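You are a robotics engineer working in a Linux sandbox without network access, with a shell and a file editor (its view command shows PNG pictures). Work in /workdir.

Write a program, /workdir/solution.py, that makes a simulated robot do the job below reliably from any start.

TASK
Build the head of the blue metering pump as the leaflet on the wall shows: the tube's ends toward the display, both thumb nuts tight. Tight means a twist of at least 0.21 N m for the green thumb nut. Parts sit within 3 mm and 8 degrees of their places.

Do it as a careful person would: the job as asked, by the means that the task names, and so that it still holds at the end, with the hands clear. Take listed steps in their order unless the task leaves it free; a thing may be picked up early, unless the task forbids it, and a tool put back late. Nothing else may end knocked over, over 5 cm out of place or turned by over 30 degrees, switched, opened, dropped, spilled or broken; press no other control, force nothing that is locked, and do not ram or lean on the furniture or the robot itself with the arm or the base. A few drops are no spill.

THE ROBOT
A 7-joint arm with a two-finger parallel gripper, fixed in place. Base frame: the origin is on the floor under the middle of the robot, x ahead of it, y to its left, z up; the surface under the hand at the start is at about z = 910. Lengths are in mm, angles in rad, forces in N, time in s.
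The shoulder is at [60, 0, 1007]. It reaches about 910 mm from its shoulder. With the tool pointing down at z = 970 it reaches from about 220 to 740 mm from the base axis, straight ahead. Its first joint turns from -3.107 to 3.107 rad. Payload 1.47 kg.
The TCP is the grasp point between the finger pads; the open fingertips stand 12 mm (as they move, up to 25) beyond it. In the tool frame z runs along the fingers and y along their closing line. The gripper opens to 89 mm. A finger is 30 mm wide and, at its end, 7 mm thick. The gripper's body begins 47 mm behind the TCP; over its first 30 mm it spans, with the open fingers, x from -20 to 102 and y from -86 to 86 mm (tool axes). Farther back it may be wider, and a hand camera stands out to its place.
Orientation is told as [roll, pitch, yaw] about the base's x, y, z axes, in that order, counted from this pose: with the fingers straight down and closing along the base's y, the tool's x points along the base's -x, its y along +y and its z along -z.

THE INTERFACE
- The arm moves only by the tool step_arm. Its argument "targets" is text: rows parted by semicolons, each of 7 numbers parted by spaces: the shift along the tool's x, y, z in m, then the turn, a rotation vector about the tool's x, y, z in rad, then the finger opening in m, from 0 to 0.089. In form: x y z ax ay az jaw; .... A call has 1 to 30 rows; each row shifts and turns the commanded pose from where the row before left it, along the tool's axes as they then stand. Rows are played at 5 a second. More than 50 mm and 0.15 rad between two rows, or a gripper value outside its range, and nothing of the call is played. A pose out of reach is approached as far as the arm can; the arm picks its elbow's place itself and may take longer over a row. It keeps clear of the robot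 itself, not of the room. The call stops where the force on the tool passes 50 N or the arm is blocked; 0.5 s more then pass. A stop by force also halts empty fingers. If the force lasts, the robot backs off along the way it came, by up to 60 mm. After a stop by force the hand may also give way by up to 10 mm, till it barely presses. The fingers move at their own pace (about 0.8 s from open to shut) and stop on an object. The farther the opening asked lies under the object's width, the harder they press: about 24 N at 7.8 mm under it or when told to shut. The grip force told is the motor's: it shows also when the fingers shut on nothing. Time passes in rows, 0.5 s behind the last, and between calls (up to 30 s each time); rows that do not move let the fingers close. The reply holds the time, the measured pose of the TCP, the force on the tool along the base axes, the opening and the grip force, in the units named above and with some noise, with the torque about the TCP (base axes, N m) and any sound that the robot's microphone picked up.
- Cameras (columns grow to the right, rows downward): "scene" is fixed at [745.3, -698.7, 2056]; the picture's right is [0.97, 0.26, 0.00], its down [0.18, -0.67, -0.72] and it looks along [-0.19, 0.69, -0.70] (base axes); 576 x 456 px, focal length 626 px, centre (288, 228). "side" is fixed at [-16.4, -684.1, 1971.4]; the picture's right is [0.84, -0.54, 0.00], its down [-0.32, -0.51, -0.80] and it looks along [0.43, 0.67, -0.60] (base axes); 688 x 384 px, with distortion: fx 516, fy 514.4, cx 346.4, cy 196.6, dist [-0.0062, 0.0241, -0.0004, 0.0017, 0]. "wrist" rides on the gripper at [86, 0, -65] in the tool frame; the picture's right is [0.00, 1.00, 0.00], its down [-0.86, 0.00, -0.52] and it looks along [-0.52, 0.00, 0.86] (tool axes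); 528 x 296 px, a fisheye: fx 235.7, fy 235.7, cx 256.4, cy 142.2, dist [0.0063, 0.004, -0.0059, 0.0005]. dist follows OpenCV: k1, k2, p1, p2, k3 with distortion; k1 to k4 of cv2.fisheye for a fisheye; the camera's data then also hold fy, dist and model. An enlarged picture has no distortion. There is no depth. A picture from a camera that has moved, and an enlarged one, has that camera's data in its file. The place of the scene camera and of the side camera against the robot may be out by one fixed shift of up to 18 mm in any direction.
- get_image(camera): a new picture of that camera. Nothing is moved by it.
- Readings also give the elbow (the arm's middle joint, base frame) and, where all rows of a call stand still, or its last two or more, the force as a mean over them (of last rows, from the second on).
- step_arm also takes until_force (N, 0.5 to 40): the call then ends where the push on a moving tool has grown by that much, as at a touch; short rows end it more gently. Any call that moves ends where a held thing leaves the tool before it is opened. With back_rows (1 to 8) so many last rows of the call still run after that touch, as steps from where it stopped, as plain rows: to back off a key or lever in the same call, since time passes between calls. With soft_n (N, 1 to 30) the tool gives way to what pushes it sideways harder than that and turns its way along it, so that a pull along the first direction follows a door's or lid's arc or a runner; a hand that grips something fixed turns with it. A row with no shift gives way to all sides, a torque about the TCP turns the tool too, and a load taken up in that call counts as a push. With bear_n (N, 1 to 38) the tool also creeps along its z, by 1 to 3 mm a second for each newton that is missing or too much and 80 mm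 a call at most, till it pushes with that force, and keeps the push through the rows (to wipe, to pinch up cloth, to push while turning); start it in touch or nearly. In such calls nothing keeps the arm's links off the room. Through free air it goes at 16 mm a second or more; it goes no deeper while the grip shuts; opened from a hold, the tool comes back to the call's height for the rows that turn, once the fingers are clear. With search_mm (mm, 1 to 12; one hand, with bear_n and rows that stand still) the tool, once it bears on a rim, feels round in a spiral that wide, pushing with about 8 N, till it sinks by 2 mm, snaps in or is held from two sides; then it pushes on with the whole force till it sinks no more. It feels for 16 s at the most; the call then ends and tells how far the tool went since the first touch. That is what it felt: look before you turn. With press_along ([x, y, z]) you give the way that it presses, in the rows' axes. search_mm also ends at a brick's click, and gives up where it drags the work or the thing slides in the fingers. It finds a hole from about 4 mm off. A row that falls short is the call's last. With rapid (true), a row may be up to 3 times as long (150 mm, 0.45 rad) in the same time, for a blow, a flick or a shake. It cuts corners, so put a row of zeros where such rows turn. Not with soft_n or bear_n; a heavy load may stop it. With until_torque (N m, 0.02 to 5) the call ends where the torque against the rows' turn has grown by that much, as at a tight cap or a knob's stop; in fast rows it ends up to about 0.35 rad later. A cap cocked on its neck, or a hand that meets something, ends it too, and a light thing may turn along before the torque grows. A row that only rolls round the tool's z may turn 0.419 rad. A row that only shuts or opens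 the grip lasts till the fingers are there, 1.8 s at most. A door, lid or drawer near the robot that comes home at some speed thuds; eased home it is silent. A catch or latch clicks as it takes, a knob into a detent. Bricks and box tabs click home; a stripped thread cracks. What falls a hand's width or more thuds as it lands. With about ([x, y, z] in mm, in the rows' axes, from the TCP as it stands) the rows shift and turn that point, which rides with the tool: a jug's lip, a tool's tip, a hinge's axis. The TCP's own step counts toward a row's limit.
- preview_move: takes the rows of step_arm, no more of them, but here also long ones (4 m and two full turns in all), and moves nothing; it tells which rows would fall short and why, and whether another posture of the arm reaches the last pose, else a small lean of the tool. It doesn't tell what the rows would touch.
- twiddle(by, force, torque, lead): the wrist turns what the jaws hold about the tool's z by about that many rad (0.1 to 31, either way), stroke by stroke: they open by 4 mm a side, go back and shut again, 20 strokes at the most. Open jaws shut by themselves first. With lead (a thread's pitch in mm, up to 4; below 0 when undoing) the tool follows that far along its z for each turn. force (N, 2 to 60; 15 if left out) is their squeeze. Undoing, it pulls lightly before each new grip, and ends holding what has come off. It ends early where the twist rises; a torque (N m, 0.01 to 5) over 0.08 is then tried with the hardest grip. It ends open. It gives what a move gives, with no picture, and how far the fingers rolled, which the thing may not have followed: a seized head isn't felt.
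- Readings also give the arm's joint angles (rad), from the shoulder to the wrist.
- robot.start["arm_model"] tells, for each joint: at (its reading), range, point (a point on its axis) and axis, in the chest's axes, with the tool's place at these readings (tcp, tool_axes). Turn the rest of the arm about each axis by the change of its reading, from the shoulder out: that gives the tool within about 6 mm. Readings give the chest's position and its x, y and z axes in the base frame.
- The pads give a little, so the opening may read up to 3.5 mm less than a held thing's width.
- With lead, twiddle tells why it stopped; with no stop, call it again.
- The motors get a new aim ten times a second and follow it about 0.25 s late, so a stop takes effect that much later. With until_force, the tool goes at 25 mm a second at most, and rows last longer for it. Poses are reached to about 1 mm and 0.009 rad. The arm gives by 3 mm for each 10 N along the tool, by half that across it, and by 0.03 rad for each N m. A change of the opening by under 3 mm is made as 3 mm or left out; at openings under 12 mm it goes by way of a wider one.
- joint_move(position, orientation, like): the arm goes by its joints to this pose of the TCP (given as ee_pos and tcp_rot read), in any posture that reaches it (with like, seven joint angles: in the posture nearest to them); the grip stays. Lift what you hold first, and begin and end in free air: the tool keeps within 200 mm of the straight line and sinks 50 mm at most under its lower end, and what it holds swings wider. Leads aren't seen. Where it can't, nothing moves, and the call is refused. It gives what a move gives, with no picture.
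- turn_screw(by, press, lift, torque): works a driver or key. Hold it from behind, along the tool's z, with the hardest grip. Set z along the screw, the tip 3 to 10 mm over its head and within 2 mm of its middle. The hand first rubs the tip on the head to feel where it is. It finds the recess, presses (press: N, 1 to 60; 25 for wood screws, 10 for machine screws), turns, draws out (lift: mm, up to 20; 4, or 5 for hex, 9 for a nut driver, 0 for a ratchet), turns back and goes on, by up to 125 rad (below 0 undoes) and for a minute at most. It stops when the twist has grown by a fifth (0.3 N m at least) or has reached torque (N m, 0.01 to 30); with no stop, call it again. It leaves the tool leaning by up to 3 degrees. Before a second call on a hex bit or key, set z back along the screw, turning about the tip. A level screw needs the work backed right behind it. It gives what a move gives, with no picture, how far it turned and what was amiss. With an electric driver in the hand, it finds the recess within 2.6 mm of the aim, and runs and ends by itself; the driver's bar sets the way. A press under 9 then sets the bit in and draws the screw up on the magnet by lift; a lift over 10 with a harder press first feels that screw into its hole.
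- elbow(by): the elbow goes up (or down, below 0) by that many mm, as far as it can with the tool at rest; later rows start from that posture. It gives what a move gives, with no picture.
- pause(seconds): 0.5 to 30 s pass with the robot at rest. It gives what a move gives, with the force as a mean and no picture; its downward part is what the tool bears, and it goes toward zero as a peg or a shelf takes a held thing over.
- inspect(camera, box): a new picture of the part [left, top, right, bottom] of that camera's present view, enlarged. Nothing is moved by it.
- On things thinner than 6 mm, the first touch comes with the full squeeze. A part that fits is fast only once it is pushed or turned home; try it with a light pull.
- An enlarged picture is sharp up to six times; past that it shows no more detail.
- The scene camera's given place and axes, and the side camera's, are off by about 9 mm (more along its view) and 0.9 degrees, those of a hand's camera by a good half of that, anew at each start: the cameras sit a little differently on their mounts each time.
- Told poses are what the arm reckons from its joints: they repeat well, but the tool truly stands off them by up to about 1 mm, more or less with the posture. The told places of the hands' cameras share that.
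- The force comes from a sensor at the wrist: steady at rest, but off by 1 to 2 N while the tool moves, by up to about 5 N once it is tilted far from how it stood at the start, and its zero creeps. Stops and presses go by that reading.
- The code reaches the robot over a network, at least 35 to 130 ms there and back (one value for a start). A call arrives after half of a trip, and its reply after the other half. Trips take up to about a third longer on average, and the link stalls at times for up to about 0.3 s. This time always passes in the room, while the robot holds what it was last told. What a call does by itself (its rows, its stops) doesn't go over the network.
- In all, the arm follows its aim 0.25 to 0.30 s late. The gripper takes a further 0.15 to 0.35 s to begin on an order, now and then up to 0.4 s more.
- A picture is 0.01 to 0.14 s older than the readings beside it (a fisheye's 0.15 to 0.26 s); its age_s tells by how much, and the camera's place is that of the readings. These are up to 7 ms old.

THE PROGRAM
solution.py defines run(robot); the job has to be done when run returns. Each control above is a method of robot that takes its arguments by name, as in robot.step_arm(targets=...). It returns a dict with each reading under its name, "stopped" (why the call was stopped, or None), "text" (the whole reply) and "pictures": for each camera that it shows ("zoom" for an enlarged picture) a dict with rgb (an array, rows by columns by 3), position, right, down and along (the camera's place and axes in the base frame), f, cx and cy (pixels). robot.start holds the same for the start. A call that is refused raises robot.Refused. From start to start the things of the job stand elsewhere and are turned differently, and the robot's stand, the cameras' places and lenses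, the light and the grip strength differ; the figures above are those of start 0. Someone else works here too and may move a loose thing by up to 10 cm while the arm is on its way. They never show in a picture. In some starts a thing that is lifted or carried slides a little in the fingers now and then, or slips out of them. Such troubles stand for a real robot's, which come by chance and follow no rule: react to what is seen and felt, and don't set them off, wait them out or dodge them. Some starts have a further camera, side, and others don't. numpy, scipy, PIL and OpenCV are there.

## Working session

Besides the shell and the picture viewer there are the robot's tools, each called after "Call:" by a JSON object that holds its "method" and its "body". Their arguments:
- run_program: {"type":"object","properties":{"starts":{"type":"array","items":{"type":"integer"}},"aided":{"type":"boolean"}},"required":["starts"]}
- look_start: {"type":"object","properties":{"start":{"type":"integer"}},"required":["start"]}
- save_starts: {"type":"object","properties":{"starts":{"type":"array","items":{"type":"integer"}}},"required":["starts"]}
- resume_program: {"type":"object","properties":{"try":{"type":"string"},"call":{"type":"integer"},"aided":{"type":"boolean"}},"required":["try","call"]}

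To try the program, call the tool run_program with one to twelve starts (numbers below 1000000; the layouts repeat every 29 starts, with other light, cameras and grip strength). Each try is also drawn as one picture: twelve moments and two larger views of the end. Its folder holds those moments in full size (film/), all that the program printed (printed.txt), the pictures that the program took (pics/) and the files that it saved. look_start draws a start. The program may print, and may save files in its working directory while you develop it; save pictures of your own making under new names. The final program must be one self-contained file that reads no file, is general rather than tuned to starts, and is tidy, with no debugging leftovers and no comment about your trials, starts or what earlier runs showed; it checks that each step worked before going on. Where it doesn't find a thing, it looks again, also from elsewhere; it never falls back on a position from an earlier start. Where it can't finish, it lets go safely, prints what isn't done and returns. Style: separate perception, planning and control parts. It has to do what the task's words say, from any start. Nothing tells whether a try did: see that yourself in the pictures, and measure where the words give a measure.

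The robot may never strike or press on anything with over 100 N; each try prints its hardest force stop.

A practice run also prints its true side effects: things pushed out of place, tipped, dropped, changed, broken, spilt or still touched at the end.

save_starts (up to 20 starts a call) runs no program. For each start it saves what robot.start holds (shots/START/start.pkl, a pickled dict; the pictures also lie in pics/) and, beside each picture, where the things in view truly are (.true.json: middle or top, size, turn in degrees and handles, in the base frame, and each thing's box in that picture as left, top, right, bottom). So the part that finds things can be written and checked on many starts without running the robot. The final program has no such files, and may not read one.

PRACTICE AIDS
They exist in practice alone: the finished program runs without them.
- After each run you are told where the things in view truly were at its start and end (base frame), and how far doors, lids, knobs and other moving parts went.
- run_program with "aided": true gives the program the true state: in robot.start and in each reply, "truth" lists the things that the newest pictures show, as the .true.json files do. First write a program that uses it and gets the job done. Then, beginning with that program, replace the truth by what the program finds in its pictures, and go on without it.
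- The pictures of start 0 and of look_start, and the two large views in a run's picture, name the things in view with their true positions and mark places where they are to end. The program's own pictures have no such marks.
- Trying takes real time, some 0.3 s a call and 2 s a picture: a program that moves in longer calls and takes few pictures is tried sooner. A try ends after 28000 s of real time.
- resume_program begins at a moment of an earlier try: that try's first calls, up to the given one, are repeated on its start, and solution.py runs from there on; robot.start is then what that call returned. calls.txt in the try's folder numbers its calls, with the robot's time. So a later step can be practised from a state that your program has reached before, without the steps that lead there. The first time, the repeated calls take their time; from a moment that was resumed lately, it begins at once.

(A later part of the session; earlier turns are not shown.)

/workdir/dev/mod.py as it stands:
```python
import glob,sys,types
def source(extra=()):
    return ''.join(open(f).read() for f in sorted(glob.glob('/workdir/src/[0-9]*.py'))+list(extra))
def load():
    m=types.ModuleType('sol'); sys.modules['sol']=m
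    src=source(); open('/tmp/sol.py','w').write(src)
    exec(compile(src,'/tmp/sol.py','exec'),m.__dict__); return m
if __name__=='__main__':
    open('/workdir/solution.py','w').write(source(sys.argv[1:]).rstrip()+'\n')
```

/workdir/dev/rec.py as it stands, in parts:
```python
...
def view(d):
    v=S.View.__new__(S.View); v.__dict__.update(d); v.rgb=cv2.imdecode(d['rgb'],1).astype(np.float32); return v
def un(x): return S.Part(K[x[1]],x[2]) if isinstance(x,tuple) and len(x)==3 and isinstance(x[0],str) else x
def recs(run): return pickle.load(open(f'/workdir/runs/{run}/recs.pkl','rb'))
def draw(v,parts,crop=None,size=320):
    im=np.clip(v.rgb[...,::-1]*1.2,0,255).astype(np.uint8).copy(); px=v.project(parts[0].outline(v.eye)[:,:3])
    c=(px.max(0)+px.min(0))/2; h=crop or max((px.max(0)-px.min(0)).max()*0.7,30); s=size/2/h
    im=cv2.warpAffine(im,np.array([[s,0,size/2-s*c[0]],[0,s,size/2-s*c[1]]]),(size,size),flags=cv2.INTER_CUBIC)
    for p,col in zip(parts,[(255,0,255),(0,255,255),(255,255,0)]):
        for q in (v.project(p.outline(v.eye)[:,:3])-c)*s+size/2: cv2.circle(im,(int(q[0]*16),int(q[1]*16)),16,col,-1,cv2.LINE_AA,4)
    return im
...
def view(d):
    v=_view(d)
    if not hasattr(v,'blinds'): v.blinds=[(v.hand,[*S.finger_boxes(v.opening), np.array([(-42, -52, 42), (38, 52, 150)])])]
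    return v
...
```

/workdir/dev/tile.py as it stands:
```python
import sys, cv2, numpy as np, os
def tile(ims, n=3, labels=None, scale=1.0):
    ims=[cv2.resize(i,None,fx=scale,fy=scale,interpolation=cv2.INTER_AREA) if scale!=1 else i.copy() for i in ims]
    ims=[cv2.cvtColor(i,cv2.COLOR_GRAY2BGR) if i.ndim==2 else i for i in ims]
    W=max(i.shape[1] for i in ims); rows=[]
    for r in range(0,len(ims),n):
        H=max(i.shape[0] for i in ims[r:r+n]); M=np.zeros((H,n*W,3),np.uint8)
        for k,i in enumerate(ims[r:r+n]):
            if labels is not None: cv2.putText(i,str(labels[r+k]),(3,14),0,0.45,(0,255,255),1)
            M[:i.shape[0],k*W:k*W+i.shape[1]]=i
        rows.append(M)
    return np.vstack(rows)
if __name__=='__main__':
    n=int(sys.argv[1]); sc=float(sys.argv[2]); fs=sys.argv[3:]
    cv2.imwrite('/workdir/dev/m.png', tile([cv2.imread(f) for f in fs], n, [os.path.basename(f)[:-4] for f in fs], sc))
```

Call:
{"method": "run_program", "body": {"starts": [44,45,46,47,61,62,63,64,65,66,67,68]}}

```text
start 44: the program ran to its end; ended at 749 s after 254 calls; force stops 1, the hardest at 50 N; side effects: none; picture: runs/045_start44/film.png
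truly, at the start (base frame, mm): yellow pump rotor middle [178.0, 402.0, 924.0], turned 104.0 degrees; pump roller middle [261.0, 290.0, 919.0], turned 178.0 degrees; pump roller middle [374.0, 362.0, 919.0], turned 9.0 degrees; pump roller middle [292.0, 369.0, 919.0], turned -93.0 degrees; pump roller middle [458.0, 411.0, 919.0], turned 28.0 degrees; red tube cassette middle [130.0, 548.0, 925.0], turned 21.0 degrees; clear pump cover middle [389.0, 663.0, 931.0], turned -44.0 degrees; green thumb nut middle [412.0, 292.0, 918.0], turned 0.0 degrees; green thumb nut middle [413.0, 390.0, 918.0], turned -157.0 degrees; metering pump middle [350.0, 520.0, 971.0], turned -45.0 degrees
truly, at the end (base frame, mm): yellow pump rotor middle [352.0, 514.0, 992.0], turned 135.0 degrees; pump roller middle [368.0, 499.0, 997.0], turned -164.0 degrees; pump roller middle [337.0, 530.0, 997.0], turned 60.0 degrees; pump roller middle [337.0, 498.0, 997.0], turned -106.0 degrees; pump roller middle [367.0, 530.0, 997.0], turned 15.0 degrees; red tube cassette middle [353.0, 515.0, 993.0], turned -45.0 degrees; clear pump cover middle [351.0, 515.0, 1011.0], turned -45.0 degrees; green thumb nut middle [314.0, 552.0, 1022.0], turned 4.0 degrees; green thumb nut middle [389.0, 477.0, 1022.0], turned -144.0 degrees; metering pump middle [352.0, 514.0, 971.0], turned -45.0 degrees; cover rest middle [390.0, 663.0, 919.0], turned -44.0 degrees; medium measuring cylinder middle [544.0, 658.0, 1010.0], turned -45.0 degrees; kitchen scale tare button middle [388.0, 763.0, 929.0], slid to -0.0 (shut 0.0, open 2.0); dirty beaker middle [615.0, 347.0, 946.0], turned 15.0 degrees
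truly, parts that move: kitchen scale tare button slides from 0 (shut) to 2 (open) mm: -0 at the start, -0 to -0 on the way, -0 at the end
thumb nut: it does not come tight | The pump head is built.

start 45: the program ran to its end; ended at 683 s after 214 calls; force stops 0; side effects: none; picture: runs/045_start45/film.png
truly, at the start (base frame, mm): yellow pump rotor middle [160.0, 558.0, 924.0], turned 70.0 degrees; pump roller middle [309.0, 158.0, 919.0], turned -45.0 degrees; pump roller middle [306.0, 278.0, 919.0], turned -81.0 degrees; pump roller middle [442.0, 385.0, 919.0], turned -96.0 degrees; pump roller middle [215.0, 481.0, 919.0], turned -156.0 degrees; red tube cassette middle [202.0, 350.0, 925.0], turned 159.0 degrees; clear pump cover middle [246.0, 670.0, 931.0], turned -51.0 degrees; green thumb nut middle [548.0, 445.0, 918.0], turned 96.0 degrees; green thumb nut middle [482.0, 300.0, 918.0], turned 137.0 degrees
truly, at the end (base frame, mm): yellow pump rotor middle [350.0, 449.0, 992.0], turned 134.0 degrees; pump roller middle [365.0, 433.0, 997.0], turned -60.0 degrees; pump roller middle [334.0, 434.0, 997.0], turned -91.0 degrees; pump roller middle [366.0, 464.0, 997.0], turned -113.0 degrees; pump roller middle [335.0, 465.0, 997.0], turned -175.0 degrees; red tube cassette middle [351.0, 449.0, 993.0], turned -46.0 degrees; clear pump cover middle [350.0, 449.0, 1011.0], turned -46.0 degrees; green thumb nut middle [313.0, 486.0, 1022.0], turned 90.0 degrees; green thumb nut middle [387.0, 411.0, 1022.0], turned 133.0 degrees; metering pump middle [350.0, 448.0, 971.0], turned -46.0 degrees; medium measuring cylinder middle [544.0, 587.0, 1010.0], turned -45.0 degrees; cover rest middle [246.0, 670.0, 919.0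], turned -51.0 degrees; kitchen scale tare button middle [388.0, 692.0, 929.0], slid to -0.0 (shut 0.0, open 2.0); leaflet middle [572.0, 834.0, 1285.0], turned -45.0 degrees; kitchen scale middle [410.0, 792.0, 919.0], turned -45.0 degrees; reagent bottle cap middle [665.0, 679.0, 1040.0], turned -53.0 degrees
truly, parts that move: kitchen scale tare button slides from 0 (shut) to 2 (open) mm: -0 at the start, -0 to -0 on the way, -0 at the end; top wide drawer slides from 0 (shut) to 420 (open) mm: 0 at the start, 0 to 0 on the way, 0 at the end; middle wide drawer slides from 0 (shut) to 420 (open) mm: 0 at the start, 0 to 0 on the way, 0 at the end
The pump head is built.

start 46: the program ran to its end; ended at 775 s after 253 calls; force stops 0; side effects: none; picture: runs/045_start46/film.png
truly, at the start (base frame, mm): yellow pump rotor middle [93.0, 474.0, 924.0], turned -168.0 degrees; pump roller middle [229.0, 400.0, 919.0], turned 5.0 degrees; pump roller middle [325.0, 432.0, 919.0], turned 138.0 degrees; pump roller middle [201.0, 311.0, 919.0], turned -54.0 degrees; pump roller middle [346.0, 273.0, 919.0], turned 114.0 degrees; red tube cassette middle [15.0, 589.0, 925.0], turned 91.0 degrees; clear pump cover middle [107.0, 757.0, 931.0], turned -64.0 degrees; green thumb nut middle [143.0, 340.0, 918.0], turned -45.0 degrees; green thumb nut middle [447.0, 467.0, 918.0], turned -78.0 degrees; dirty beaker middle [509.0, 382.0, 946.0], turned 15.0 degrees; metering pump middle [244.0, 555.0, 971.0], turned -45.0 degrees
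truly, at the end (base frame, mm): yellow pump rotor middle [243.0, 555.0, 992.0], turned -135.0 degrees; pump roller middle [228.0, 571.0, 997.0], turned 51.0 degrees; pump roller middle [259.0, 571.0, 997.0], turned 148.0 degrees; pump roller middle [228.0, 540.0, 997.0], turned -36.0 degrees; pump roller middle [259.0, 540.0, 997.0], turned -118.0 degrees; red tube cassette middle [244.0, 556.0, 993.0], turned -45.0 degrees; clear pump cover middle [244.0, 555.0, 1011.0], turned -45.0 degrees; green thumb nut middle [206.0, 593.0, 1022.0], turned -67.0 degrees; green thumb nut middle [281.0, 518.0, 1022.0], turned -102.0 degrees; metering pump middle [244.0, 555.0, 971.0], turned -45.0 degrees; medium measuring cylinder middle [438.0, 693.0, 1010.0], turned -45.0 degrees; cover rest middle [107.0, 757.0, 919.0], turned -64.0 degrees; kitchen scale tare button middle [282.0, 798.0, 929.0], slid to -0.0 (shut 0.0, open 2.0); dirty beaker middle [509.0, 382.0, 946.0], turned 15.0 degrees
truly, parts that move: kitchen scale tare button slides from 0 (shut) to 2 (open) mm: -0 at the start, -0 to -0 on the way, -0 at the end; top wide drawer slides from 0 (shut) to 420 (open) mm: 0 at the start, 0 to 0 on the way, 0 at the end; middle wide drawer slides from 0 (shut) to 420 (open) mm: 0 at the start, 0 to 0 on the way, 0 at the end
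roller: it is no longer where it lay | The pump head is built.

start 47: the program ran to its end; ended at 896 s after 353 calls; force stops 0; side effects: none; picture: runs/045_start47/film.png
truly, at the start (base frame, mm): yellow pump rotor middle [193.0, 439.0, 924.0], turned -65.0 degrees; pump roller middle [258.0, 520.0, 919.0], turned -135.0 degrees; pump roller middle [326.0, 408.0, 919.0], turned -24.0 degrees; pump roller middle [343.0, 462.0, 919.0], turned -58.0 degrees; pump roller middle [621.0, 279.0, 919.0], turned -118.0 degrees; red tube cassette middle [176.0, 629.0, 925.0], turned 179.0 degrees; clear pump cover middle [351.0, 705.0, 931.0], turned -55.0 degrees; green thumb nut middle [460.0, 300.0, 918.0], turned -56.0 degrees; green thumb nut middle [520.0, 445.0, 918.0], turned 81.0 degrees
truly, at the end (base frame, mm): yellow pump rotor middle [421.0, 520.0, 992.0], turned -44.0 degrees; pump roller middle [405.0, 535.0, 997.0], turned -58.0 degrees; pump roller middle [436.0, 535.0, 997.0], turned -79.0 degrees; pump roller middle [436.0, 504.0, 997.0], turned 80.0 degrees; pump roller middle [406.0, 504.0, 997.0], turned 23.0 degrees; red tube cassette middle [421.0, 521.0, 993.0], turned -45.0 degrees; clear pump cover middle [421.0, 520.0, 1011.0], turned -45.0 degrees; green thumb nut middle [383.0, 557.0, 1022.0], turned -54.0 degrees; green thumb nut middle [458.0, 482.0, 1022.0], turned 56.0 degrees; metering pump middle [420.0, 520.0, 971.0], turned -45.0 degrees; cover rest middle [351.0, 705.0, 919.0], turned -55.0 degrees; medium measuring cylinder middle [615.0, 658.0, 1010.0], turned -45.0 degrees; kitchen scale tare button middle [459.0, 763.0, 929.0], slid to -0.0 (shut 0.0, open 2.0)
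truly, parts that move: kitchen scale tare button slides from 0 (shut) to 2 (open) mm: -0 at the start, -0 to -0 on the way, -0 at the end; middle wide drawer slides from 0 (shut) to 420 (open) mm: 0 at the start, 0 to 0 on the way, 0 at the end
roller: it slipped out of the fingers | roller: it slipped out of the fingers | roller: it had toppled, so it was turned first | The pump head is built.

start 61: the program ran to its end; ended at 704 s after 222 calls; force stops 0; side effects: none; picture: runs/045_start61/film.png
truly, at the start (base frame, mm): yellow pump rotor middle [418.0, 147.0, 924.0], turned -87.0 degrees; pump roller middle [397.0, 350.0, 919.0], turned 157.0 degrees; pump roller middle [522.0, 140.0, 919.0], turned -159.0 degrees; pump roller middle [395.0, 50.0, 919.0], turned -176.0 degrees; pump roller middle [475.0, 381.0, 919.0], turned 134.0 degrees; red tube cassette middle [448.0, 482.0, 925.0], turned -28.0 degrees; clear pump cover middle [593.0, 453.0, 931.0], turned -97.0 degrees; green thumb nut middle [678.0, 117.0, 918.0], turned 9.0 degrees; green thumb nut middle [584.0, 155.0, 918.0], turned 141.0 degrees; metering pump middle [515.0, 270.0, 971.0], turned -90.0 degrees
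truly, at the end (base frame, mm): yellow pump rotor middle [515.0, 270.0, 992.0], turned -90.0 degrees; pump roller middle [493.0, 269.0, 997.0], turned 131.0 degrees; pump roller middle [515.0, 292.0, 997.0], turned -166.0 degrees; pump roller middle [515.0, 247.0, 997.0], turned -173.0 degrees; pump roller middle [537.0, 270.0, 997.0], turned 138.0 degrees; red tube cassette middle [516.0, 270.0, 993.0], turned -90.0 degrees; clear pump cover middle [515.0, 270.0, 1011.0], turned -90.0 degrees; green thumb nut middle [515.0, 323.0, 1022.0], turned -10.0 degrees; green thumb nut middle [515.0, 217.0, 1022.0], turned 124.0 degrees; metering pump middle [515.0, 270.0, 971.0], turned -90.0 degrees; cover rest middle [593.0, 453.0, 919.0], turned -97.0 degrees; medium measuring cylinder middle [750.0, 230.0, 1010.0], turned -90.0 degrees; kitchen scale tare button middle [714.0, 415.0, 929.0], slid to -0.0 (shut 0.0, open 2.0); dirty beaker middle [580.0, -40.0, 946.0], turned -30.0 degrees; leaflet middle [945.0, 385.0, 1285.0], turned -90.0 degrees
truly, parts that move: kitchen scale tare button slides from 0 (shut) to 2 (open) mm: -0 at the start, -0 to -0 on the way, -0 at the end; top wide drawer slides from 0 (shut) to 420 (open) mm: 0 at the start, 0 to 0 on the way, 0 at the end; middle wide drawer slides from 0 (shut) to 420 (open) mm: 0 at the start, 0 to 0 on the way, 0 at the end
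The pump head is built.

start 62: the program ran to its end; ended at 674 s after 214 calls; force stops 0; side effects: none; picture: runs/045_start62/film.png
truly, at the start (base frame, mm): yellow pump rotor middle [309.0, 296.0, 924.0], turned 25.0 degrees; pump roller middle [289.0, 380.0, 919.0], turned 73.0 degrees; pump roller middle [379.0, 101.0, 919.0], turned 178.0 degrees; pump roller middle [495.0, -9.0, 919.0], turned -100.0 degrees; pump roller middle [366.0, 165.0, 919.0], turned -168.0 degrees; red tube cassette middle [398.0, 442.0, 925.0], turned 94.0 degrees; clear pump cover middle [570.0, 411.0, 931.0], turned -79.0 degrees; green thumb nut middle [584.0, 266.0, 918.0], turned -69.0 degrees; green thumb nut middle [364.0, -50.0, 918.0], turned 111.0 degrees; metering pump middle [465.0, 220.0, 971.0], turned -90.0 degrees; cover rest middle [570.0, 411.0, 919.0], turned -79.0 degrees; kitchen scale tare button middle [664.0, 365.0, 929.0], slid to -0.0 (shut 0.0, open 2.0); medium measuring cylinder middle [700.0, 180.0, 1010.0], turned -90.0 degrees
truly, at the end (base frame, mm): yellow pump rotor middle [466.0, 220.0, 992.0], turned 0.0 degrees; pump roller middle [466.0, 198.0, 997.0], turned 78.0 degrees; pump roller middle [466.0, 242.0, 997.0], turned -152.0 degrees; pump roller middle [444.0, 220.0, 997.0], turned -98.0 degrees; pump roller middle [487.0, 220.0, 997.0], turned 137.0 degrees; red tube cassette middle [467.0, 221.0, 993.0], turned -90.0 degrees; clear pump cover middle [465.0, 220.0, 1011.0], turned -90.0 degrees; green thumb nut middle [465.0, 167.0, 1022.0], turned -87.0 degrees; green thumb nut middle [465.0, 273.0, 1022.0], turned 92.0 degrees; metering pump middle [465.0, 220.0, 971.0], turned -90.0 degrees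; medium measuring cylinder middle [700.0, 180.0, 1010.0], turned -90.0 degrees; cover rest middle [570.0, 411.0, 919.0], turned -79.0 degrees; kitchen scale tare button middle [664.0, 365.0, 929.0], slid to -0.0 (shut 0.0, open 2.0); leaflet middle [895.0, 335.0, 1285.0], turned -90.0 degrees; kitchen scale middle [750.0, 420.0, 919.0], turned -90.0 degrees; reagent bottle cap middle [850.0, 160.0, 1040.0], turned -98.0 degrees
truly, parts that move: kitchen scale tare button slides from 0 (shut) to 2 (open) mm: -0 at the start, -0 to -0 on the way, -0 at the end
The pump head is built.

start 63: the program ran to its end; ended at 685 s after 212 calls; force stops 0; side effects: none; picture: runs/045_start63/film.png
truly, at the start (base frame, mm): yellow pump rotor middle [323.0, 462.0, 924.0], turned 113.0 degrees; pump roller middle [394.0, 355.0, 919.0], turned -143.0 degrees; pump roller middle [417.0, 53.0, 919.0], turned 3.0 degrees; pump roller middle [391.0, 261.0, 919.0], turned -3.0 degrees; pump roller middle [334.0, 225.0, 919.0], turned 166.0 degrees; red tube cassette middle [468.0, 468.0, 925.0], turned 33.0 degrees; clear pump cover middle [611.0, 444.0, 931.0], turned -96.0 degrees; green thumb nut middle [368.0, 123.0, 918.0], turned -28.0 degrees; green thumb nut middle [531.0, 123.0, 918.0], turned 90.0 degrees; metering pump middle [515.0, 270.0, 971.0], turned -90.0 degrees
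truly, at the end (base frame, mm): yellow pump rotor middle [515.0, 270.0, 992.0], turned -180.0 degrees; pump roller middle [515.0, 292.0, 997.0], turned 160.0 degrees; pump roller middle [515.0, 248.0, 997.0], turned 5.0 degrees; pump roller middle [537.0, 270.0, 997.0], turned 24.0 degrees; pump roller middle [493.0, 270.0, 997.0], turned 162.0 degrees; red tube cassette middle [516.0, 270.0, 993.0], turned -90.0 degrees; clear pump cover middle [515.0, 270.0, 1011.0], turned -90.0 degrees; green thumb nut middle [515.0, 323.0, 1022.0], turned -46.0 degrees; green thumb nut middle [515.0, 217.0, 1022.0], turned 72.0 degrees; metering pump middle [515.0, 270.0, 971.0], turned -90.0 degrees; cover rest middle [611.0, 444.0, 919.0], turned -96.0 degrees; medium measuring cylinder middle [750.0, 230.0, 1010.0], turned -90.0 degrees; kitchen scale tare button middle [714.0, 415.0, 929.0], slid to -0.0 (shut 0.0, open 2.0); dirty beaker middle [580.0, -40.0, 946.0], turned -30.0 degrees; leaflet middle [945.0, 385.0, 1285.0], turned -90.0 degrees
truly, parts that move: kitchen scale tare button slides from 0 (shut) to 2 (open) mm: -0 at the start, -0 to -0 on the way, -0 at the end
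The pump head is built.

start 64: the program ran to its end; ended at 758 s after 259 calls; force stops 0; side effects: none; picture: runs/045_start64/film.png
truly, at the start (base frame, mm): yellow pump rotor middle [295.0, 271.0, 924.0], turned 84.0 degrees; pump roller middle [353.0, 205.0, 919.0], turned -10.0 degrees; pump roller middle [464.0, 10.0, 919.0], turned -142.0 degrees; pump roller middle [376.0, 247.0, 919.0], turned 69.0 degrees; pump roller middle [332.0, 85.0, 919.0], turned -104.0 degrees; red tube cassette middle [494.0, 395.0, 925.0], turned -115.0 degrees; clear pump cover middle [641.0, 264.0, 931.0], turned -92.0 degrees; green thumb nut middle [637.0, 39.0, 918.0], turned 69.0 degrees; green thumb nut middle [419.0, 99.0, 918.0], turned -111.0 degrees; metering pump middle [515.0, 170.0, 971.0], turned -90.0 degrees
truly, at the end (base frame, mm): yellow pump rotor middle [515.0, 170.0, 992.0], turned 90.0 degrees; pump roller middle [515.0, 192.0, 997.0], turned 107.0 degrees; pump roller middle [494.0, 170.0, 997.0], turned -108.0 degrees; pump roller middle [537.0, 170.0, 997.0], turned 103.0 degrees; pump roller middle [516.0, 148.0, 997.0], turned -76.0 degrees; red tube cassette middle [516.0, 170.0, 993.0], turned -90.0 degrees; clear pump cover middle [515.0, 170.0, 1011.0], turned -90.0 degrees; green thumb nut middle [515.0, 223.0, 1022.0], turned 49.0 degrees; green thumb nut middle [515.0, 117.0, 1022.0], turned -131.0 degrees; metering pump middle [515.0, 170.0, 971.0], turned -90.0 degrees; cover rest middle [641.0, 264.0, 919.0], turned -92.0 degrees; medium measuring cylinder middle [750.0, 130.0, 1010.0], turned -90.0 degrees; kitchen scale tare button middle [714.0, 315.0, 929.0], slid to -0.0 (shut 0.0, open 2.0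); leaflet middle [945.0, 285.0, 1285.0], turned -90.0 degrees; kitchen scale middle [800.0, 370.0, 919.0], turned -90.0 degrees; reagent bottle cap middle [900.0, 110.0, 1040.0], turned -98.0 degrees
truly, parts that move: kitchen scale tare button slides from 0 (shut) to 2 (open) mm: -0 at the start, -0 to -0 on the way, -0 at the end; top wide drawer slides from 0 (shut) to 420 (open) mm: 0 at the start, 0 to 0 on the way, 0 at the end; middle wide drawer slides from 0 (shut) to 420 (open) mm: 0 at the start, 0 to 0 on the way, 0 at the end
roller: it is not between the fingers | The pump head is built.

start 65: the program ran to its end; ended at 684 s after 212 calls; force stops 0; side effects: none; picture: runs/045_start65/film.png
truly, at the start (base frame, mm): yellow pump rotor middle [337.0, 421.0, 924.0], turned -147.0 degrees; pump roller middle [549.0, 82.0, 919.0], turned -166.0 degrees; pump roller middle [350.0, 113.0, 919.0], turned -87.0 degrees; pump roller middle [473.0, 137.0, 919.0], turned 104.0 degrees; pump roller middle [333.0, 152.0, 919.0], turned 137.0 degrees; red tube cassette middle [476.0, 461.0, 925.0], turned -96.0 degrees; clear pump cover middle [604.0, 438.0, 931.0], turned -77.0 degrees; green thumb nut middle [402.0, 281.0, 918.0], turned -59.0 degrees; green thumb nut middle [650.0, 217.0, 918.0], turned -106.0 degrees; metering pump middle [515.0, 270.0, 971.0], turned -90.0 degrees
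truly, at the end (base frame, mm): yellow pump rotor middle [515.0, 270.0, 992.0], turned -180.0 degrees; pump roller middle [515.0, 292.0, 997.0], turned -133.0 degrees; pump roller middle [515.0, 248.0, 997.0], turned -85.0 degrees; pump roller middle [537.0, 270.0, 997.0], turned 106.0 degrees; pump roller middle [493.0, 270.0, 997.0], turned 104.0 degrees; red tube cassette middle [516.0, 269.0, 993.0], turned -90.0 degrees; clear pump cover middle [515.0, 270.0, 1011.0], turned -89.0 degrees; green thumb nut middle [515.0, 217.0, 1022.0], turned -75.0 degrees; green thumb nut middle [515.0, 323.0, 1022.0], turned -116.0 degrees; metering pump middle [515.0, 270.0, 971.0], turned -90.0 degrees; cover rest middle [604.0, 438.0, 919.0], turned -77.0 degrees; medium measuring cylinder middle [750.0, 230.0, 1010.0], turned -90.0 degrees; kitchen scale tare button middle [714.0, 415.0, 929.0], slid to -0.0 (shut 0.0, open 2.0); dirty beaker middle [580.0, -40.0, 946.0], turned -30.0 degrees; leaflet middle [945.0, 385.0, 1285.0], turned -90.0 degrees
truly, parts that move: kitchen scale tare button slides from 0 (shut) to 2 (open) mm: -0 at the start, -0 to -0 on the way, -0 at the end
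The pump head is built.

start 66: the program ran to its end; ended at 1296 s after 567 calls; force stops 0; side effects: none; picture: runs/045_start66/film.png
truly, at the start (base frame, mm): yellow pump rotor middle [333.0, 249.0, 924.0], turned 72.0 degrees; pump roller middle [330.0, 136.0, 919.0], turned -150.0 degrees; pump roller middle [460.0, 53.0, 919.0], turned -143.0 degrees; pump roller middle [351.0, 178.0, 919.0], turned 173.0 degrees; pump roller middle [548.0, 18.0, 919.0], turned -65.0 degrees; red tube cassette middle [473.0, 427.0, 925.0], turned 10.0 degrees; clear pump cover middle [614.0, 354.0, 931.0], turned -108.0 degrees; green thumb nut middle [611.0, -8.0, 918.0], turned 45.0 degrees; green thumb nut middle [392.0, 116.0, 918.0], turned -168.0 degrees; metering pump middle [515.0, 170.0, 971.0], turned -90.0 degrees
truly, at the end (base frame, mm): yellow pump rotor middle [516.0, 169.0, 992.0], turned 91.0 degrees; pump roller middle [494.0, 169.0, 997.0], turned -149.0 degrees; pump roller middle [516.0, 147.0, 997.0], turned 113.0 degrees; pump roller middle [515.0, 191.0, 997.0], turned 168.0 degrees; pump roller middle [538.0, 169.0, 997.0], turned -68.0 degrees; red tube cassette middle [517.0, 169.0, 993.0], turned -89.0 degrees; clear pump cover middle [516.0, 169.0, 1011.0], turned -89.0 degrees; green thumb nut middle [515.0, 222.0, 1022.0], turned 27.0 degrees; green thumb nut middle [517.0, 116.0, 1022.0], turned 174.0 degrees; metering pump middle [516.0, 169.0, 971.0], turned -89.0 degrees; cover rest middle [614.0, 354.0, 919.0], turned -108.0 degrees; medium measuring cylinder middle [750.0, 130.0, 1010.0], turned -90.0 degrees; kitchen scale tare button middle [714.0, 315.0, 929.0], slid to -0.0 (shut 0.0, open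 2.0); leaflet middle [945.0, 285.0, 1285.0], turned -90.0 degrees; kitchen scale middle [800.0, 370.0, 919.0], turned -90.0 degrees; reagent bottle cap middle [900.0, 110.0, 1040.0], turned -98.0 degrees
truly, parts that move: kitchen scale tare button slides from 0 (shut) to 2 (open) mm: -0 at the start, -0 to -0 on the way, -0 at the end; top wide drawer slides from 0 (shut) to 420 (open) mm: 0 at the start, 0 to 0 on the way, 0 at the end; middle wide drawer slides from 0 (shut) to 420 (open) mm: 0 at the start, 0 to 0 on the way, 0 at the end
rotor: it is no longer where it lay | roller: it slipped out of the fingers | roller: it does not lie still | roller: it does not lie still | roller: it does not lie still | roller: it does not lie still | roller: it had toppled, so it was turned first | thumb nut: it is not seen at its seat | The pump head is built.

start 67: the program ran to its end; ended at 717 s after 221 calls; force stops 0; side effects: none; picture: runs/045_start67/film.png
truly, at the start (base frame, mm): yellow pump rotor middle [302.0, 310.0, 924.0], turned 98.0 degrees; pump roller middle [382.0, -96.0, 919.0], turned -11.0 degrees; pump roller middle [316.0, 6.0, 919.0], turned 180.0 degrees; pump roller middle [403.0, 192.0, 919.0], turned -141.0 degrees; pump roller middle [357.0, 67.0, 919.0], turned -172.0 degrees; red tube cassette middle [462.0, 312.0, 925.0], turned -149.0 degrees; clear pump cover middle [594.0, 346.0, 931.0], turned -93.0 degrees; green thumb nut middle [368.0, -155.0, 918.0], turned 120.0 degrees; green thumb nut middle [334.0, -48.0, 918.0], turned 154.0 degrees; metering pump middle [515.0, 120.0, 971.0], turned -90.0 degrees
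truly, at the end (base frame, mm): yellow pump rotor middle [516.0, 120.0, 992.0], turned 90.0 degrees; pump roller middle [516.0, 98.0, 997.0], turned -16.0 degrees; pump roller middle [494.0, 120.0, 997.0], turned -179.0 degrees; pump roller middle [537.0, 120.0, 997.0], turned -84.0 degrees; pump roller middle [515.0, 142.0, 997.0], turned -167.0 degrees; red tube cassette middle [516.0, 120.0, 993.0], turned -90.0 degrees; clear pump cover middle [515.0, 119.0, 1011.0], turned -90.0 degrees; green thumb nut middle [515.0, 173.0, 1022.0], turned 100.0 degrees; green thumb nut middle [515.0, 67.0, 1022.0], turned 141.0 degrees; metering pump middle [515.0, 120.0, 971.0], turned -90.0 degrees; medium measuring cylinder middle [750.0, 80.0, 1010.0], turned -90.0 degrees; cover rest middle [594.0, 346.0, 919.0], turned -93.0 degrees; kitchen scale tare button middle [714.0, 265.0, 929.0], slid to -0.0 (shut 0.0, open 2.0); leaflet middle [945.0, 235.0, 1285.0], turned -90.0 degrees; kitchen scale middle [800.0, 320.0, 919.0], turned -90.0 degrees; reagent bottle cap middle [900.0, 60.0, 1040.0], turned -98.0 degrees
truly, parts that move: kitchen scale tare button slides from 0 (shut) to 2 (open) mm: -0 at the start, -0 to -0 on the way, -0 at the end; top wide drawer slides from 0 (shut) to 420 (open) mm: 0 at the start, 0 to 0 on the way, 0 at the end; middle wide drawer slides from 0 (shut) to 420 (open) mm: 0 at the start, 0 to 0 on the way, 0 at the end
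The pump head is built.

start 68: the program ran to its end; ended at 754 s after 255 calls; force stops 0; side effects: none; picture: runs/045_start68/film.png
truly, at the start (base frame, mm): yellow pump rotor middle [236.0, 372.0, 924.0], turned 145.0 degrees; pump roller middle [485.0, 58.0, 919.0], turned 71.0 degrees; pump roller middle [341.0, 88.0, 919.0], turned 92.0 degrees; pump roller middle [369.0, -42.0, 919.0], turned -126.0 degrees; pump roller middle [291.0, 97.0, 919.0], turned 170.0 degrees; red tube cassette middle [372.0, 359.0, 925.0], turned 22.0 degrees; clear pump cover middle [523.0, 383.0, 931.0], turned -90.0 degrees; green thumb nut middle [587.0, 138.0, 918.0], turned -11.0 degrees; green thumb nut middle [292.0, 189.0, 918.0], turned 176.0 degrees; metering pump middle [465.0, 170.0, 971.0], turned -90.0 degrees
truly, at the end (base frame, mm): yellow pump rotor middle [466.0, 169.0, 992.0], turned -179.0 degrees; pump roller middle [487.0, 170.0, 997.0], turned 79.0 degrees; pump roller middle [465.0, 191.0, 997.0], turned -178.0 degrees; pump roller middle [466.0, 148.0, 997.0], turned -131.0 degrees; pump roller middle [443.0, 169.0, 997.0], turned 173.0 degrees; red tube cassette middle [466.0, 170.0, 993.0], turned -90.0 degrees; clear pump cover middle [466.0, 170.0, 1011.0], turned -90.0 degrees; green thumb nut middle [465.0, 117.0, 1022.0], turned -32.0 degrees; green thumb nut middle [465.0, 223.0, 1022.0], turned 166.0 degrees; metering pump middle [465.0, 170.0, 971.0], turned -90.0 degrees; medium measuring cylinder middle [700.0, 130.0, 1010.0], turned -90.0 degrees; cover rest middle [523.0, 383.0, 919.0], turned -90.0 degrees; kitchen scale tare button middle [664.0, 315.0, 929.0], slid to -0.0 (shut 0.0, open 2.0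); leaflet middle [895.0, 285.0, 1285.0], turned -90.0 degrees; kitchen scale middle [750.0, 370.0, 919.0], turned -90.0 degrees; reagent bottle cap middle [850.0, 110.0, 1040.0], turned -98.0 degrees
truly, parts that move: kitchen scale tare button slides from 0 (shut) to 2 (open) mm: -0 at the start, -0 to -0 on the way, -0 at the end
cassette: it is not between the fingers | The pump head is built.
```

```bash
cd /workdir; grep -n "tighten" -A14 runs/045_start44/log.txt | cut -c1-250 | head -70; echo; sed -n '/slipped/,/install cassette/p' runs/045_start66/log.txt | cut -c1-230 | head -110
```

```text
74:#179 t=307.1 tighten thumb nut at [387.7 482.8 1080.7 y150 l0]
75-  #183 t=380.1 twid  STOP=None  [387.3, 483.8, 1045.9] w=41.3 F=[-0.3, -0.5, 0.2] fingers rolled: 18.326
76-  #184 t=442.1 twid  STOP=None  [386.8, 482.5, 1043.2] w=41.3 F=[-0.3, -0.5, 0.3] fingers rolled: 15.882
77-  #185 t=466.7 twid  STOP=the force on the tool passed its limit at 50 N (the readings are from   [387.7, 482.9, 1041.9] w=27.7 F=[2.5, 1.8, 0.3] fingers rolled: 3.002
78-thumb nut: it does not come tight
79-#186 t=468.5 let_go  at [386.4 482.8 1072.9 y-105 l1]
80-#187 t=470.5 survey  at [358.8 441.5 1210.2 y-106 l1]
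81-  #222 calibrate: mount=[-3.9   6.11 -5.89  0.11  0.27  0.04]
82-  #222 map_bench: pump [351.8 515.1 977.8 y45 l-0] thu[411.9 292.6 917.7 y0 l0]
83-#222 t=507.2 install thumb nut at [339.6 492.1 1124.4 y-11 l0]
84-  ALREADY SEATED thumb nut 0.0
85:#222 t=507.2 tighten thumb nut at [339.6 492.1 1124.4 y-11 l0]
86-  #226 t=543.8 twid  STOP=the twist at the wrist rose to the torque asked for  [389.6, 477.4, 1050.0] w=42.5 F=[-0.5, -0.5, 0.6] fingers rolled: 0.489
87-  #228 refine: thumb nut off=[ 0.36 -0.55 -0.04] agree=0.82
88-#228 t=545.2 install thumb nut at [389.2 477.3 1080.4 y-159 l-0]
89-  #229 plan_transfer: hand=[411.9 292.6 938.9 y-135 l-0] roll=-0.00 wind=0.09 head=337 room=15.0 seat=[314.3 552.6 1043.0 y-120 l0]
90-  #231 identify: thumb nut off=[ 0.73 -0.15] at [412.66 292.46 917.72] tilt=0 agree=0.93
91-  #234 refine: thumb nut off=[ 0.21  0.08 -0.03] agree=0.84
92-#235 t=560.3 insert thumb nut at [412.4 292.2 938.6 y-135 l0]
93-  #237 fit: plate change=[ 0.54  0.44 -0.08] -0.20 n=67 agree=1.00
94-  #238 find_in_hand: thumb nut change=[-0.13 -0.14 -0.06] [-0.   -0.11  0.  ] agree=0.97
95-  #245 refine: thumb nut off=[-0.09  0.04 -0.09] agree=0.94
96:#245 t=577.7 tighten thumb nut at [315.2 552.0 1078.2 y-120 l-0]
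97-  #249 t=647.9 twid  STOP=None  [314.0, 552.4, 1046.3] w=41.3 F=[-0.5, -0.4, 0.1] fingers rolled: 18.326
98-  #250 t=710.1 twid  STOP=None  [314.4, 552.4, 1042.8] w=41.3 F=[-0.7, -0.3, 0.0] fingers rolled: 15.708
99-  #251 t=744.9 twid  STOP=the twist at the wrist rose to the torque asked for  [314.2, 552.6, 1042.0] w=41.3 F=[-0.7, -0.4, 0.2] fingers rolled: 3.77
100-  #253 refine: thumb nut off=[-0.3  -0.03 -0.04] agree=0.91
101-#253 t=746.2 let_go  at [314.3 552.1 1072.0 y-72 l0]
102-The pump head is built.

roller: it slipped out of the fingers
#101 t=149.7 let_go  at [451.9 70.6 1034.8 y-90 l8]
#102 t=151.9 survey  at [451.3 70.7 1210.4 y-90 l8]
  #137 calibrate: mount=[ 1.51 -3.02  0.41 -0.3   0.33 -0.02]
  #137 map_bench: pump [515.0 170.5 977.4 y-0 l-0] cov[614.2 353.4 930.7 y72 l-0]; cas[472.9 426.6 924.6 y9 l-0]; thu[610.4 -7.5 917.4 y0 l-0]; thu[392.0 116.4 917.4 y0 l-0]; rol[547.8 19.5 918.4 y-0 l0]; rol[465.6 35.0 919.0 y-68
#137 t=187.0 install roller at [490.6 161.6 1123.6 y-51 l-0]
  #138 plan_transfer: hand=[547.8 19.5 942.7 y120 l-0] roll=0.00 wind=-1.09 head=310 room=15.0 seat=[537.0 170.6 1020.7 y120 l0]
  #141 identify: roller off=[ 0.31 -0.78] at [548.08  18.71 918.51] tilt=0 agree=0.96
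  #144 refine: roller off=[ 0.11 -0.3   0.  ] agree=0.72
#145 t=216.1 insert roller at [548.4 18.6 942.6 y120 l-0]
  #147 fit: plate change=[ 0.24  0.04 -0.02] 0.05 n=91 agree=1.00
  #148 find_in_hand: roller change=[-0.14 -0.3  -0.09] [ 0.   -0.07  0.  ] agree=0.72
  #155 refine: roller off=[-0.03 -0.42 -0.06] agree=0.91
#155 t=231.8 install roller at [536.6 170.1 1082.5 y120 l0]
  #156 plan_transfer: hand=[350.5 178.7 942.7 y-90 l0] roll=0.00 wind=1.02 head=402 room=15.0 seat=[515.1 192.5 1020.7 y-90 l0]
  #158 identify: roller off=[ 0.27 -0.31] at [350.76 178.38 918.51] tilt=0 agree=1.00
  #161 refine: roller off=[0.06 0.41 0.03] agree=0.72
#162 t=246.0 insert roller at [350.6 178.3 943.0 y-90 l0]
  #164 fit: plate change=[-0.32  0.34  0.14] -0.01 n=100 agree=0.99
  #165 find_in_hand: roller change=[ 0.15 -0.13  0.02] [ 0.01 -0.11  0.  ] agree=0.69
  #172 refine: roller off=[ 0.03 -0.34  0.08] agree=0.92
#172 t=260.0 install roller at [515.2 193.1 1083.2 y-90 l-0]
  #173 plan_transfer: hand=[329.6 136.7 942.7 y-120 l-0] roll=-0.00 wind=0.58 head=418 room=15.0 seat=[492.9 170.8 1020.8 y-120 l-0]
  #175 identify: roller off=[ 0.4  -0.15] at [329.95 136.51 918.47] tilt=0 agree=0.97
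  #178 refine: roller off=[-0.06  0.09 -0.02] agree=0.78
#179 t=271.8 insert roller at [329.8 135.9 943.0 y-120 l0]
  #181 fit: plate change=[ 0.08 -0.28 -0.02] 0.08 n=96 agree=0.99
  #182 find_in_hand: roller change=[0.17 0.05 0.01] [-0.01 -0.07 -0.  ] agree=0.70
  #189 refine: roller off=[-0.09  0.34 -0.06] agree=0.96
#189 t=286.8 install roller at [492.5 170.5 1082.2 y-120 l0]
  #190 plan_righting: hand=[470.6 22.7 939.7 y-68 l43] wind=1.90 room=15.0 land=[421.4 0.5 940.3 y180 l-32] wind=-0.00 room=15.0
  #192 identify: roller off=[-7.7  -5.36] at [466.38  32.77 918.95] tilt=90 agree=0.59
  #192 plan_righting: hand=[453.0 27.8 939.1 y-160 l14] wind=0.28 room=15.0 land=[466.4 18.5 939.1 y-90 l14] wind=1.53 room=15.0
  #194 identify: roller off=[-2.43  8.42] at [467.    32.72 919.  ] tilt=90 agree=0.68
  #194 plan_righting: hand=[471.5 20.3 939.7 y-70 l43] wind=1.87 room=15.0 land=[421.4 0.5 940.3 y180 l-32] wind=-0.00 room=15.0
  #196 identify: roller off=[8.94 3.59] at [467.45  33.34 918.95] tilt=90 agree=0.61
  #196 plan_righting: hand=[452.1 28.0 939.1 y-161 l14] wind=0.27 room=15.0 land=[405.0 16.8 939.1 y90 l14] wind=-1.62 room=15.0
  #198 identify: roller off=[ 2.71 -9.2 ] at [467.12  32.61 918.98] tilt=90 agree=0.68
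roller: it does not lie still
#198 t=318.5 let_go  at [451.6 28.7 986.9 y-161 l14]
#199 t=321.3 survey  at [451.6 28.4 1209.9 y-161 l14]
  #200 t=322.4 elbo  STOP=None  [451.7, 28.5, 1209.8] w=31.3 F=[-0.4, -0.1, -0.2]
  #235 calibrate: mount=[ 1.2  -2.5   0.37 -0.19  0.35 -0.02]
  #235 map_bench: pump [515.0 170.6 977.4 y-0 l-0] cov[614.8 353.9 930.6 y72 l-0]; cas[472.8 427.0 924.5 y9 l-0]; thu[610.9 -7.5 917.3 y-0 l-0]; thu[392.3 116.9 917.4 y0 l-0]; rol[466.7 33.9 918.9 y-71 l90]
#235 t=355.5 install roller at [490.8 162.3 1123.3 y-51 l0]
  #236 plan_righting: hand=[470.9 21.4 939.6 y-71 l43] wind=1.84 room=15.0 land=[421.4 0.6 940.3 y180 l-32] wind=-0.00 room=15.0
  #238 identify: roller off=[8.01 1.89] at [466.26  32.67 918.86] tilt=90 agree=0.59
  #238 plan_righting: hand=[451.0 27.0 939.0 y20 l-14] wind=-2.86 room=15.0 land=[466.3 16.4 939.1 y90 l-14] wind=-1.61 room=15.0
  LOW ELBOW 240 [100.9, 282.0, 1094.2]
  #241 identify: roller off=[ 4.95 -8.37] at [468.11  32.76 918.99] tilt=90 agree=0.66
  #241 plan_righting: hand=[472.7 20.3 939.7 y-70 l43] wind=1.87 room=15.0 land=[541.4 0.6 940.3 y180 l-32] wind=-0.00 room=15.0
  #244 identify: roller off=[-10.29  -3.36] at [466.25  32.55 918.88] tilt=90 agree=0.59
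  #244 plan_righting: hand=[451.0 26.9 939.1 y21 l-14] wind=-2.85 room=15.0 land=[466.2 16.3 939.1 y90 l-14] wind=-1.61 room=15.0
  LOW ELBOW 246 [98.9, 281.1, 1097.1]
  #247 identify: roller off=[-1.5   8.54] at [467.85  32.64 918.99] tilt=90 agree=0.64
roller: it does not lie still
#247 t=421.9 let_go  at [450.7 27.5 987.3 y21 l-14]
#248 t=424.8 survey  at [451.5 27.0 1210.1 y21 l-14]
  #249 t=426.5 elbo  STOP=None  [451.7, 26.9, 1209.8] w=31.3 F=[-0.2, -0.3, 0.1]
  #284 calibrate: mount=[ 1.46 -2.71  0.41 -0.25  0.33 -0.05]
  #284 map_bench: pump [514.9 170.5 977.3 y0 l-0] cov[613.9 353.3 930.5 y72 l-0]; cas[472.7 426.2 924.4 y9 l-0]; thu[610.4 -7.6 917.3 y0 l-0]; thu[392.1 116.7 917.3 y0 l-0]; rol[466.9 32.9 918.8 y-70 l90]
#284 t=464.5 install roller at [490.9 161.9 1123.3 y-51 l-0]
  #285 plan_righting: hand=[471.5 20.5 939.5 y-70 l43] wind=1.88 room=15.0 land=[421.3 0.5 940.2 y180 l-32] wind=-0.00 room=15.0
  #287 identify: roller off=[7.82 2.87] at [466.33  32.6  918.8 ] tilt=90 agree=0.61
  #287 plan_righting: hand=[454.8 28.3 939.0 y-159 l14] wind=0.29 room=15.0 land=[466.3 20.3 939.0 y-90 l14] wind=1.52 room=15.0
  #289 identify: roller off=[ 3.61 -8.39] at [466.87  32.67 918.83] tilt=90 agree=0.68
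  #289 plan_righting: hand=[471.4 20.2 939.5 y-70 l43] wind=1.87 room=15.0 land=[541.3 0.5 940.2 y180 l-32] wind=-0.00 room=15.0
  #291 identify: roller off=[-8.85 -3.04] at [466.46  32.77 918.8 ] tilt=90 agree=0.59
  #291 plan_righting: hand=[455.0 28.5 939.0 y-160 l14] wind=0.28 room=14.9 land=[466.5 20.5 939.0 y-90 l14] wind=1.52 room=15.0
  #293 identify: roller off=[-2.64  8.43] at [466.89  32.73 918.85] tilt=90 agree=0.66
roller: it does not lie still
#293 t=511.9 let_go  at [455.2 28.6 986.8 y-160 l14]
#294 t=514.8 survey  at [455.2 28.6 1209.7 y-160 l14]
  #295 t=516.1 elbo  STOP=None  [455.6, 28.5, 1209.4] w=30.8 F=[-0.6, -0.5, 0.0]
  #330 calibrate: mount=[ 1.47 -3.09  0.48 -0.29  0.33  0.01]
  #330 map_bench: pump [515.0 170.4 977.2 y-0 l-0] cov[614.2 353.3 930.6 y72 l-0]; cas[473.2 426.1 924.4 y10 l-0]; thu[611.1 -7.7 917.2 y0 l0]; thu[392.1 116.5 917.2 y-0 l0]; rol[466.5 34.2 918.8 y-71 l90]
#330 t=549.6 install roller at [491.6 161.5 1122.8 y-50 l0]
  #331 plan_righting: hand=[470.8 21.7 939.5 y-71 l43] wind=1.85 room=15.0 land=[421.4 0.4 940.1 y180 l-32] wind=-0.00 room=15.0
  #333 identify: roller off=[8.47 1.69] at [466.56  32.79 918.75] tilt=90 agree=0.57
  #333 plan_righting: hand=[455.1 28.5 938.9 y20 l-14] wind=-2.86 room=14.9 land=[466.6 20.5 939.0 y90 l-14] wind=-1.62 room=15.0
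  #336 identify: roller off=[ 3.78 -8.48] at [467.25  32.76 918.83] tilt=90 agree=0.68
  #336 plan_righting: hand=[471.8 20.3 939.5 y-70 l43] wind=1.87 room=15.0 land=[541.4 0.4 940.1 y180 l-32] wind=-0.00 room=15.0
  #339 identify: roller off=[-9.35 -3.13] at [466.35  32.72 918.73] tilt=90 agree=0.61
  #339 plan_righting: hand=[451.1 27.1 938.9 y-160 l14] wind=0.28 room=15.0 land=[466.4 16.5 939.0 y-90 l14] wind=1.53 room=15.0
  #341 identify: roller off=[-2.16  8.7 ] at [467.23  32.95 918.79] tilt=90 agree=0.68
roller: it does not lie still
#341 t=610.3 let_go  at [450.9 27.2 987.1 y-160 l14]
#342 t=613.1 survey  at [451.2 27.5 1210.0 y-160 l14]
  #377 calibrate: mount=[ 1.28 -2.58  0.31 -0.24  0.36 -0.06]
  #377 map_bench: pump [514.8 170.4 977.7 y0 l-0] cov[613.9 353.1 930.9 y72 l-0]; cas[472.7 426.3 924.7 y9 l0]; thu[610.3 -7.3 917.7 y-0 l-0]; thu[392.0 116.6 917.7 y0 l-0]; rol[466.6 35.0 919.2 y-74 l90]
#377 t=646.9 install roller at [490.0 162.7 1122.6 y-51 l0]
  #378 plan_righting: hand=[470.1 22.2 939.9 y-74 l43] wind=1.79 room=15.0 land=[421.2 0.4 940.6 y180 l-32] wind=-0.00 room=15.0
  #380 identify: roller off=[-2.78  6.73] at [466.87  33.25 919.22] tilt=90 agree=0.66
  #383 refine: roller off=[ 0.01 -0.17  0.03] agree=0.53
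#384 t=674.4 set_down  at [471.1 21.5 939.9 y-70 l43]
roller: it had toppled, so it was turned first
#387 t=684.8 let_go  at [421.8 0.2 940.5 y-180 l-32]
#388 t=687.4 survey  at [422.6 -0.3 1209.6 y-180 l-32]
  #423 calibrate: mount=[ 1.72 -3.01  0.36 -0.3   0.29 -0.05]
  #423 map_bench: pump [514.8 170.7 977.5 y-0 l-0] cov[613.1 353.8 930.6 y72 l-0]; cas[472.7 426.5 924.7 y10 l-0]; thu[610.7 -7.5 917.5 y-0 l0]; thu[392.1 116.8 917.5 y0 l-0]; rol[405.4 1.8 918.5 y-0 l-0]
#423 t=722.7 install roller at [490.5 161.7 1124.0 y-50 l0]
  #424 plan_transfer: hand=[405.4 1.8 942.8 y-90 l0] roll=0.00 wind=1.57 head=400 room=15.0 seat=[514.9 148.7 1020.8 y-90 l-0]
  #426 identify: roller off=[-0.02  0.42] at [405.35   2.27 918.58] tilt=0 agree=1.00
  #429 refine: roller off=[0.14 0.19 0.06] agree=0.73
#430 t=749.8 insert roller at [405.8 1.6 943.1 y-90 l-0]
  #432 fit: plate change=[0.34 0.22 0.06] 0.07 n=95 agree=1.00
  #433 find_in_hand: roller change=[ 0.16  0.33 -0.05] [-0.   -0.14 -0.  ] agree=0.84
  #440 refine: roller off=[-0.35 -0.43  0.05] agree=0.92
#440 t=764.6 install cassette at [515.2 148.3 1083.0 y-89 l0]
```

```bash
cd /workdir; sed -n 180,187p runs/045_start44/calls.txt | cut -c1-400; grep -E "^(18[0-6]) " runs/045_start44/joints.txt | cut -c1-700; cd dev; cat > t33.py <<'E'
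from rec import *
ims=[]
for r in recs('045_start66'):
    if r[1] in('identify','refine') and r[0] in (192,194,196,238,241,333,380,383):
        v=view(r[2]); f=un(r[4][0]); ims.append(draw(v,[f],size=380,crop=None))
        print(r[0],r[4][1])
cv2.imwrite('/tmp/a.png',np.vstack([np.hstack(ims[:4]),np.hstack(ims[4:8])]))
E
python3 t33.py
```

```text
180 308.4 s step_arm
181 312.5 s step_arm
182 315.0 s step_arm
183 380.1 s twiddle
184 442.1 s twiddle
185 466.7 s twiddle
186 468.5 s step_arm
187 470.5 s step_arm
180 step [387.7, 482.7, 1080.6] [0.002, 0.0, 2.615] [0.799, 0.417, 0.25, 1.176, -0.101, 1.562, 1.557] [166.0, 127.9, 1254.0] 39.8 
181 step [387.5, 483.5, 1085.0] [-0.002, 0.003, -2.168] [0.665, 0.436, 0.454, 1.166, -0.185, 1.574, 0.105] [176.9, 121.0, 1253.1] 39.8 
182 step [387.9, 482.8, 1049.7] [-0.002, 0.003, -2.168] [0.641, 0.41, 0.452, 1.306, -0.176, 1.461, 0.105] [175.1, 114.2, 1257.0] 39.8 
183 twid [387.3, 483.8, 1045.9] [-0.007, -0.019, 1.499] [0.925, 0.365, 0.065, 1.347, -0.019, 1.412, 2.63] [150.1, 123.8, 1261.9] 41.3 
184 twid [386.8, 482.5, 1043.2] [-0.019, -0.016, 1.321] [0.939, 0.356, 0.054, 1.367, -0.033, 1.4, 2.815] [147.0, 124.0, 1262.9] 41.3 
185 twid [387.7, 482.9, 1041.9] [0.014, 0.019, -1.845] [0.635, 0.386, 0.45, 1.367, -0.176, 1.403, -0.215] [170.1, 110.1, 1261.1] 27.7 the force on the tool passed its limit at 50 N (the readings are from after the stop); the commanded pose is now the measured one
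186 step [386.4, 482.8, 1072.9] [0.012, 0.019, -1.841] [0.649, 0.398, 0.452, 1.258, -0.18, 1.499, -0.22] [171.1, 112.8, 1259.0] 27.7 
192 0.5862068965517241
194 0.6785714285714286
196 0.6071428571428571
238 0.5892857142857143
241 0.6607142857142857
333 0.5714285714285714
380 0.6551724137931034
383 0.532258064516129
```

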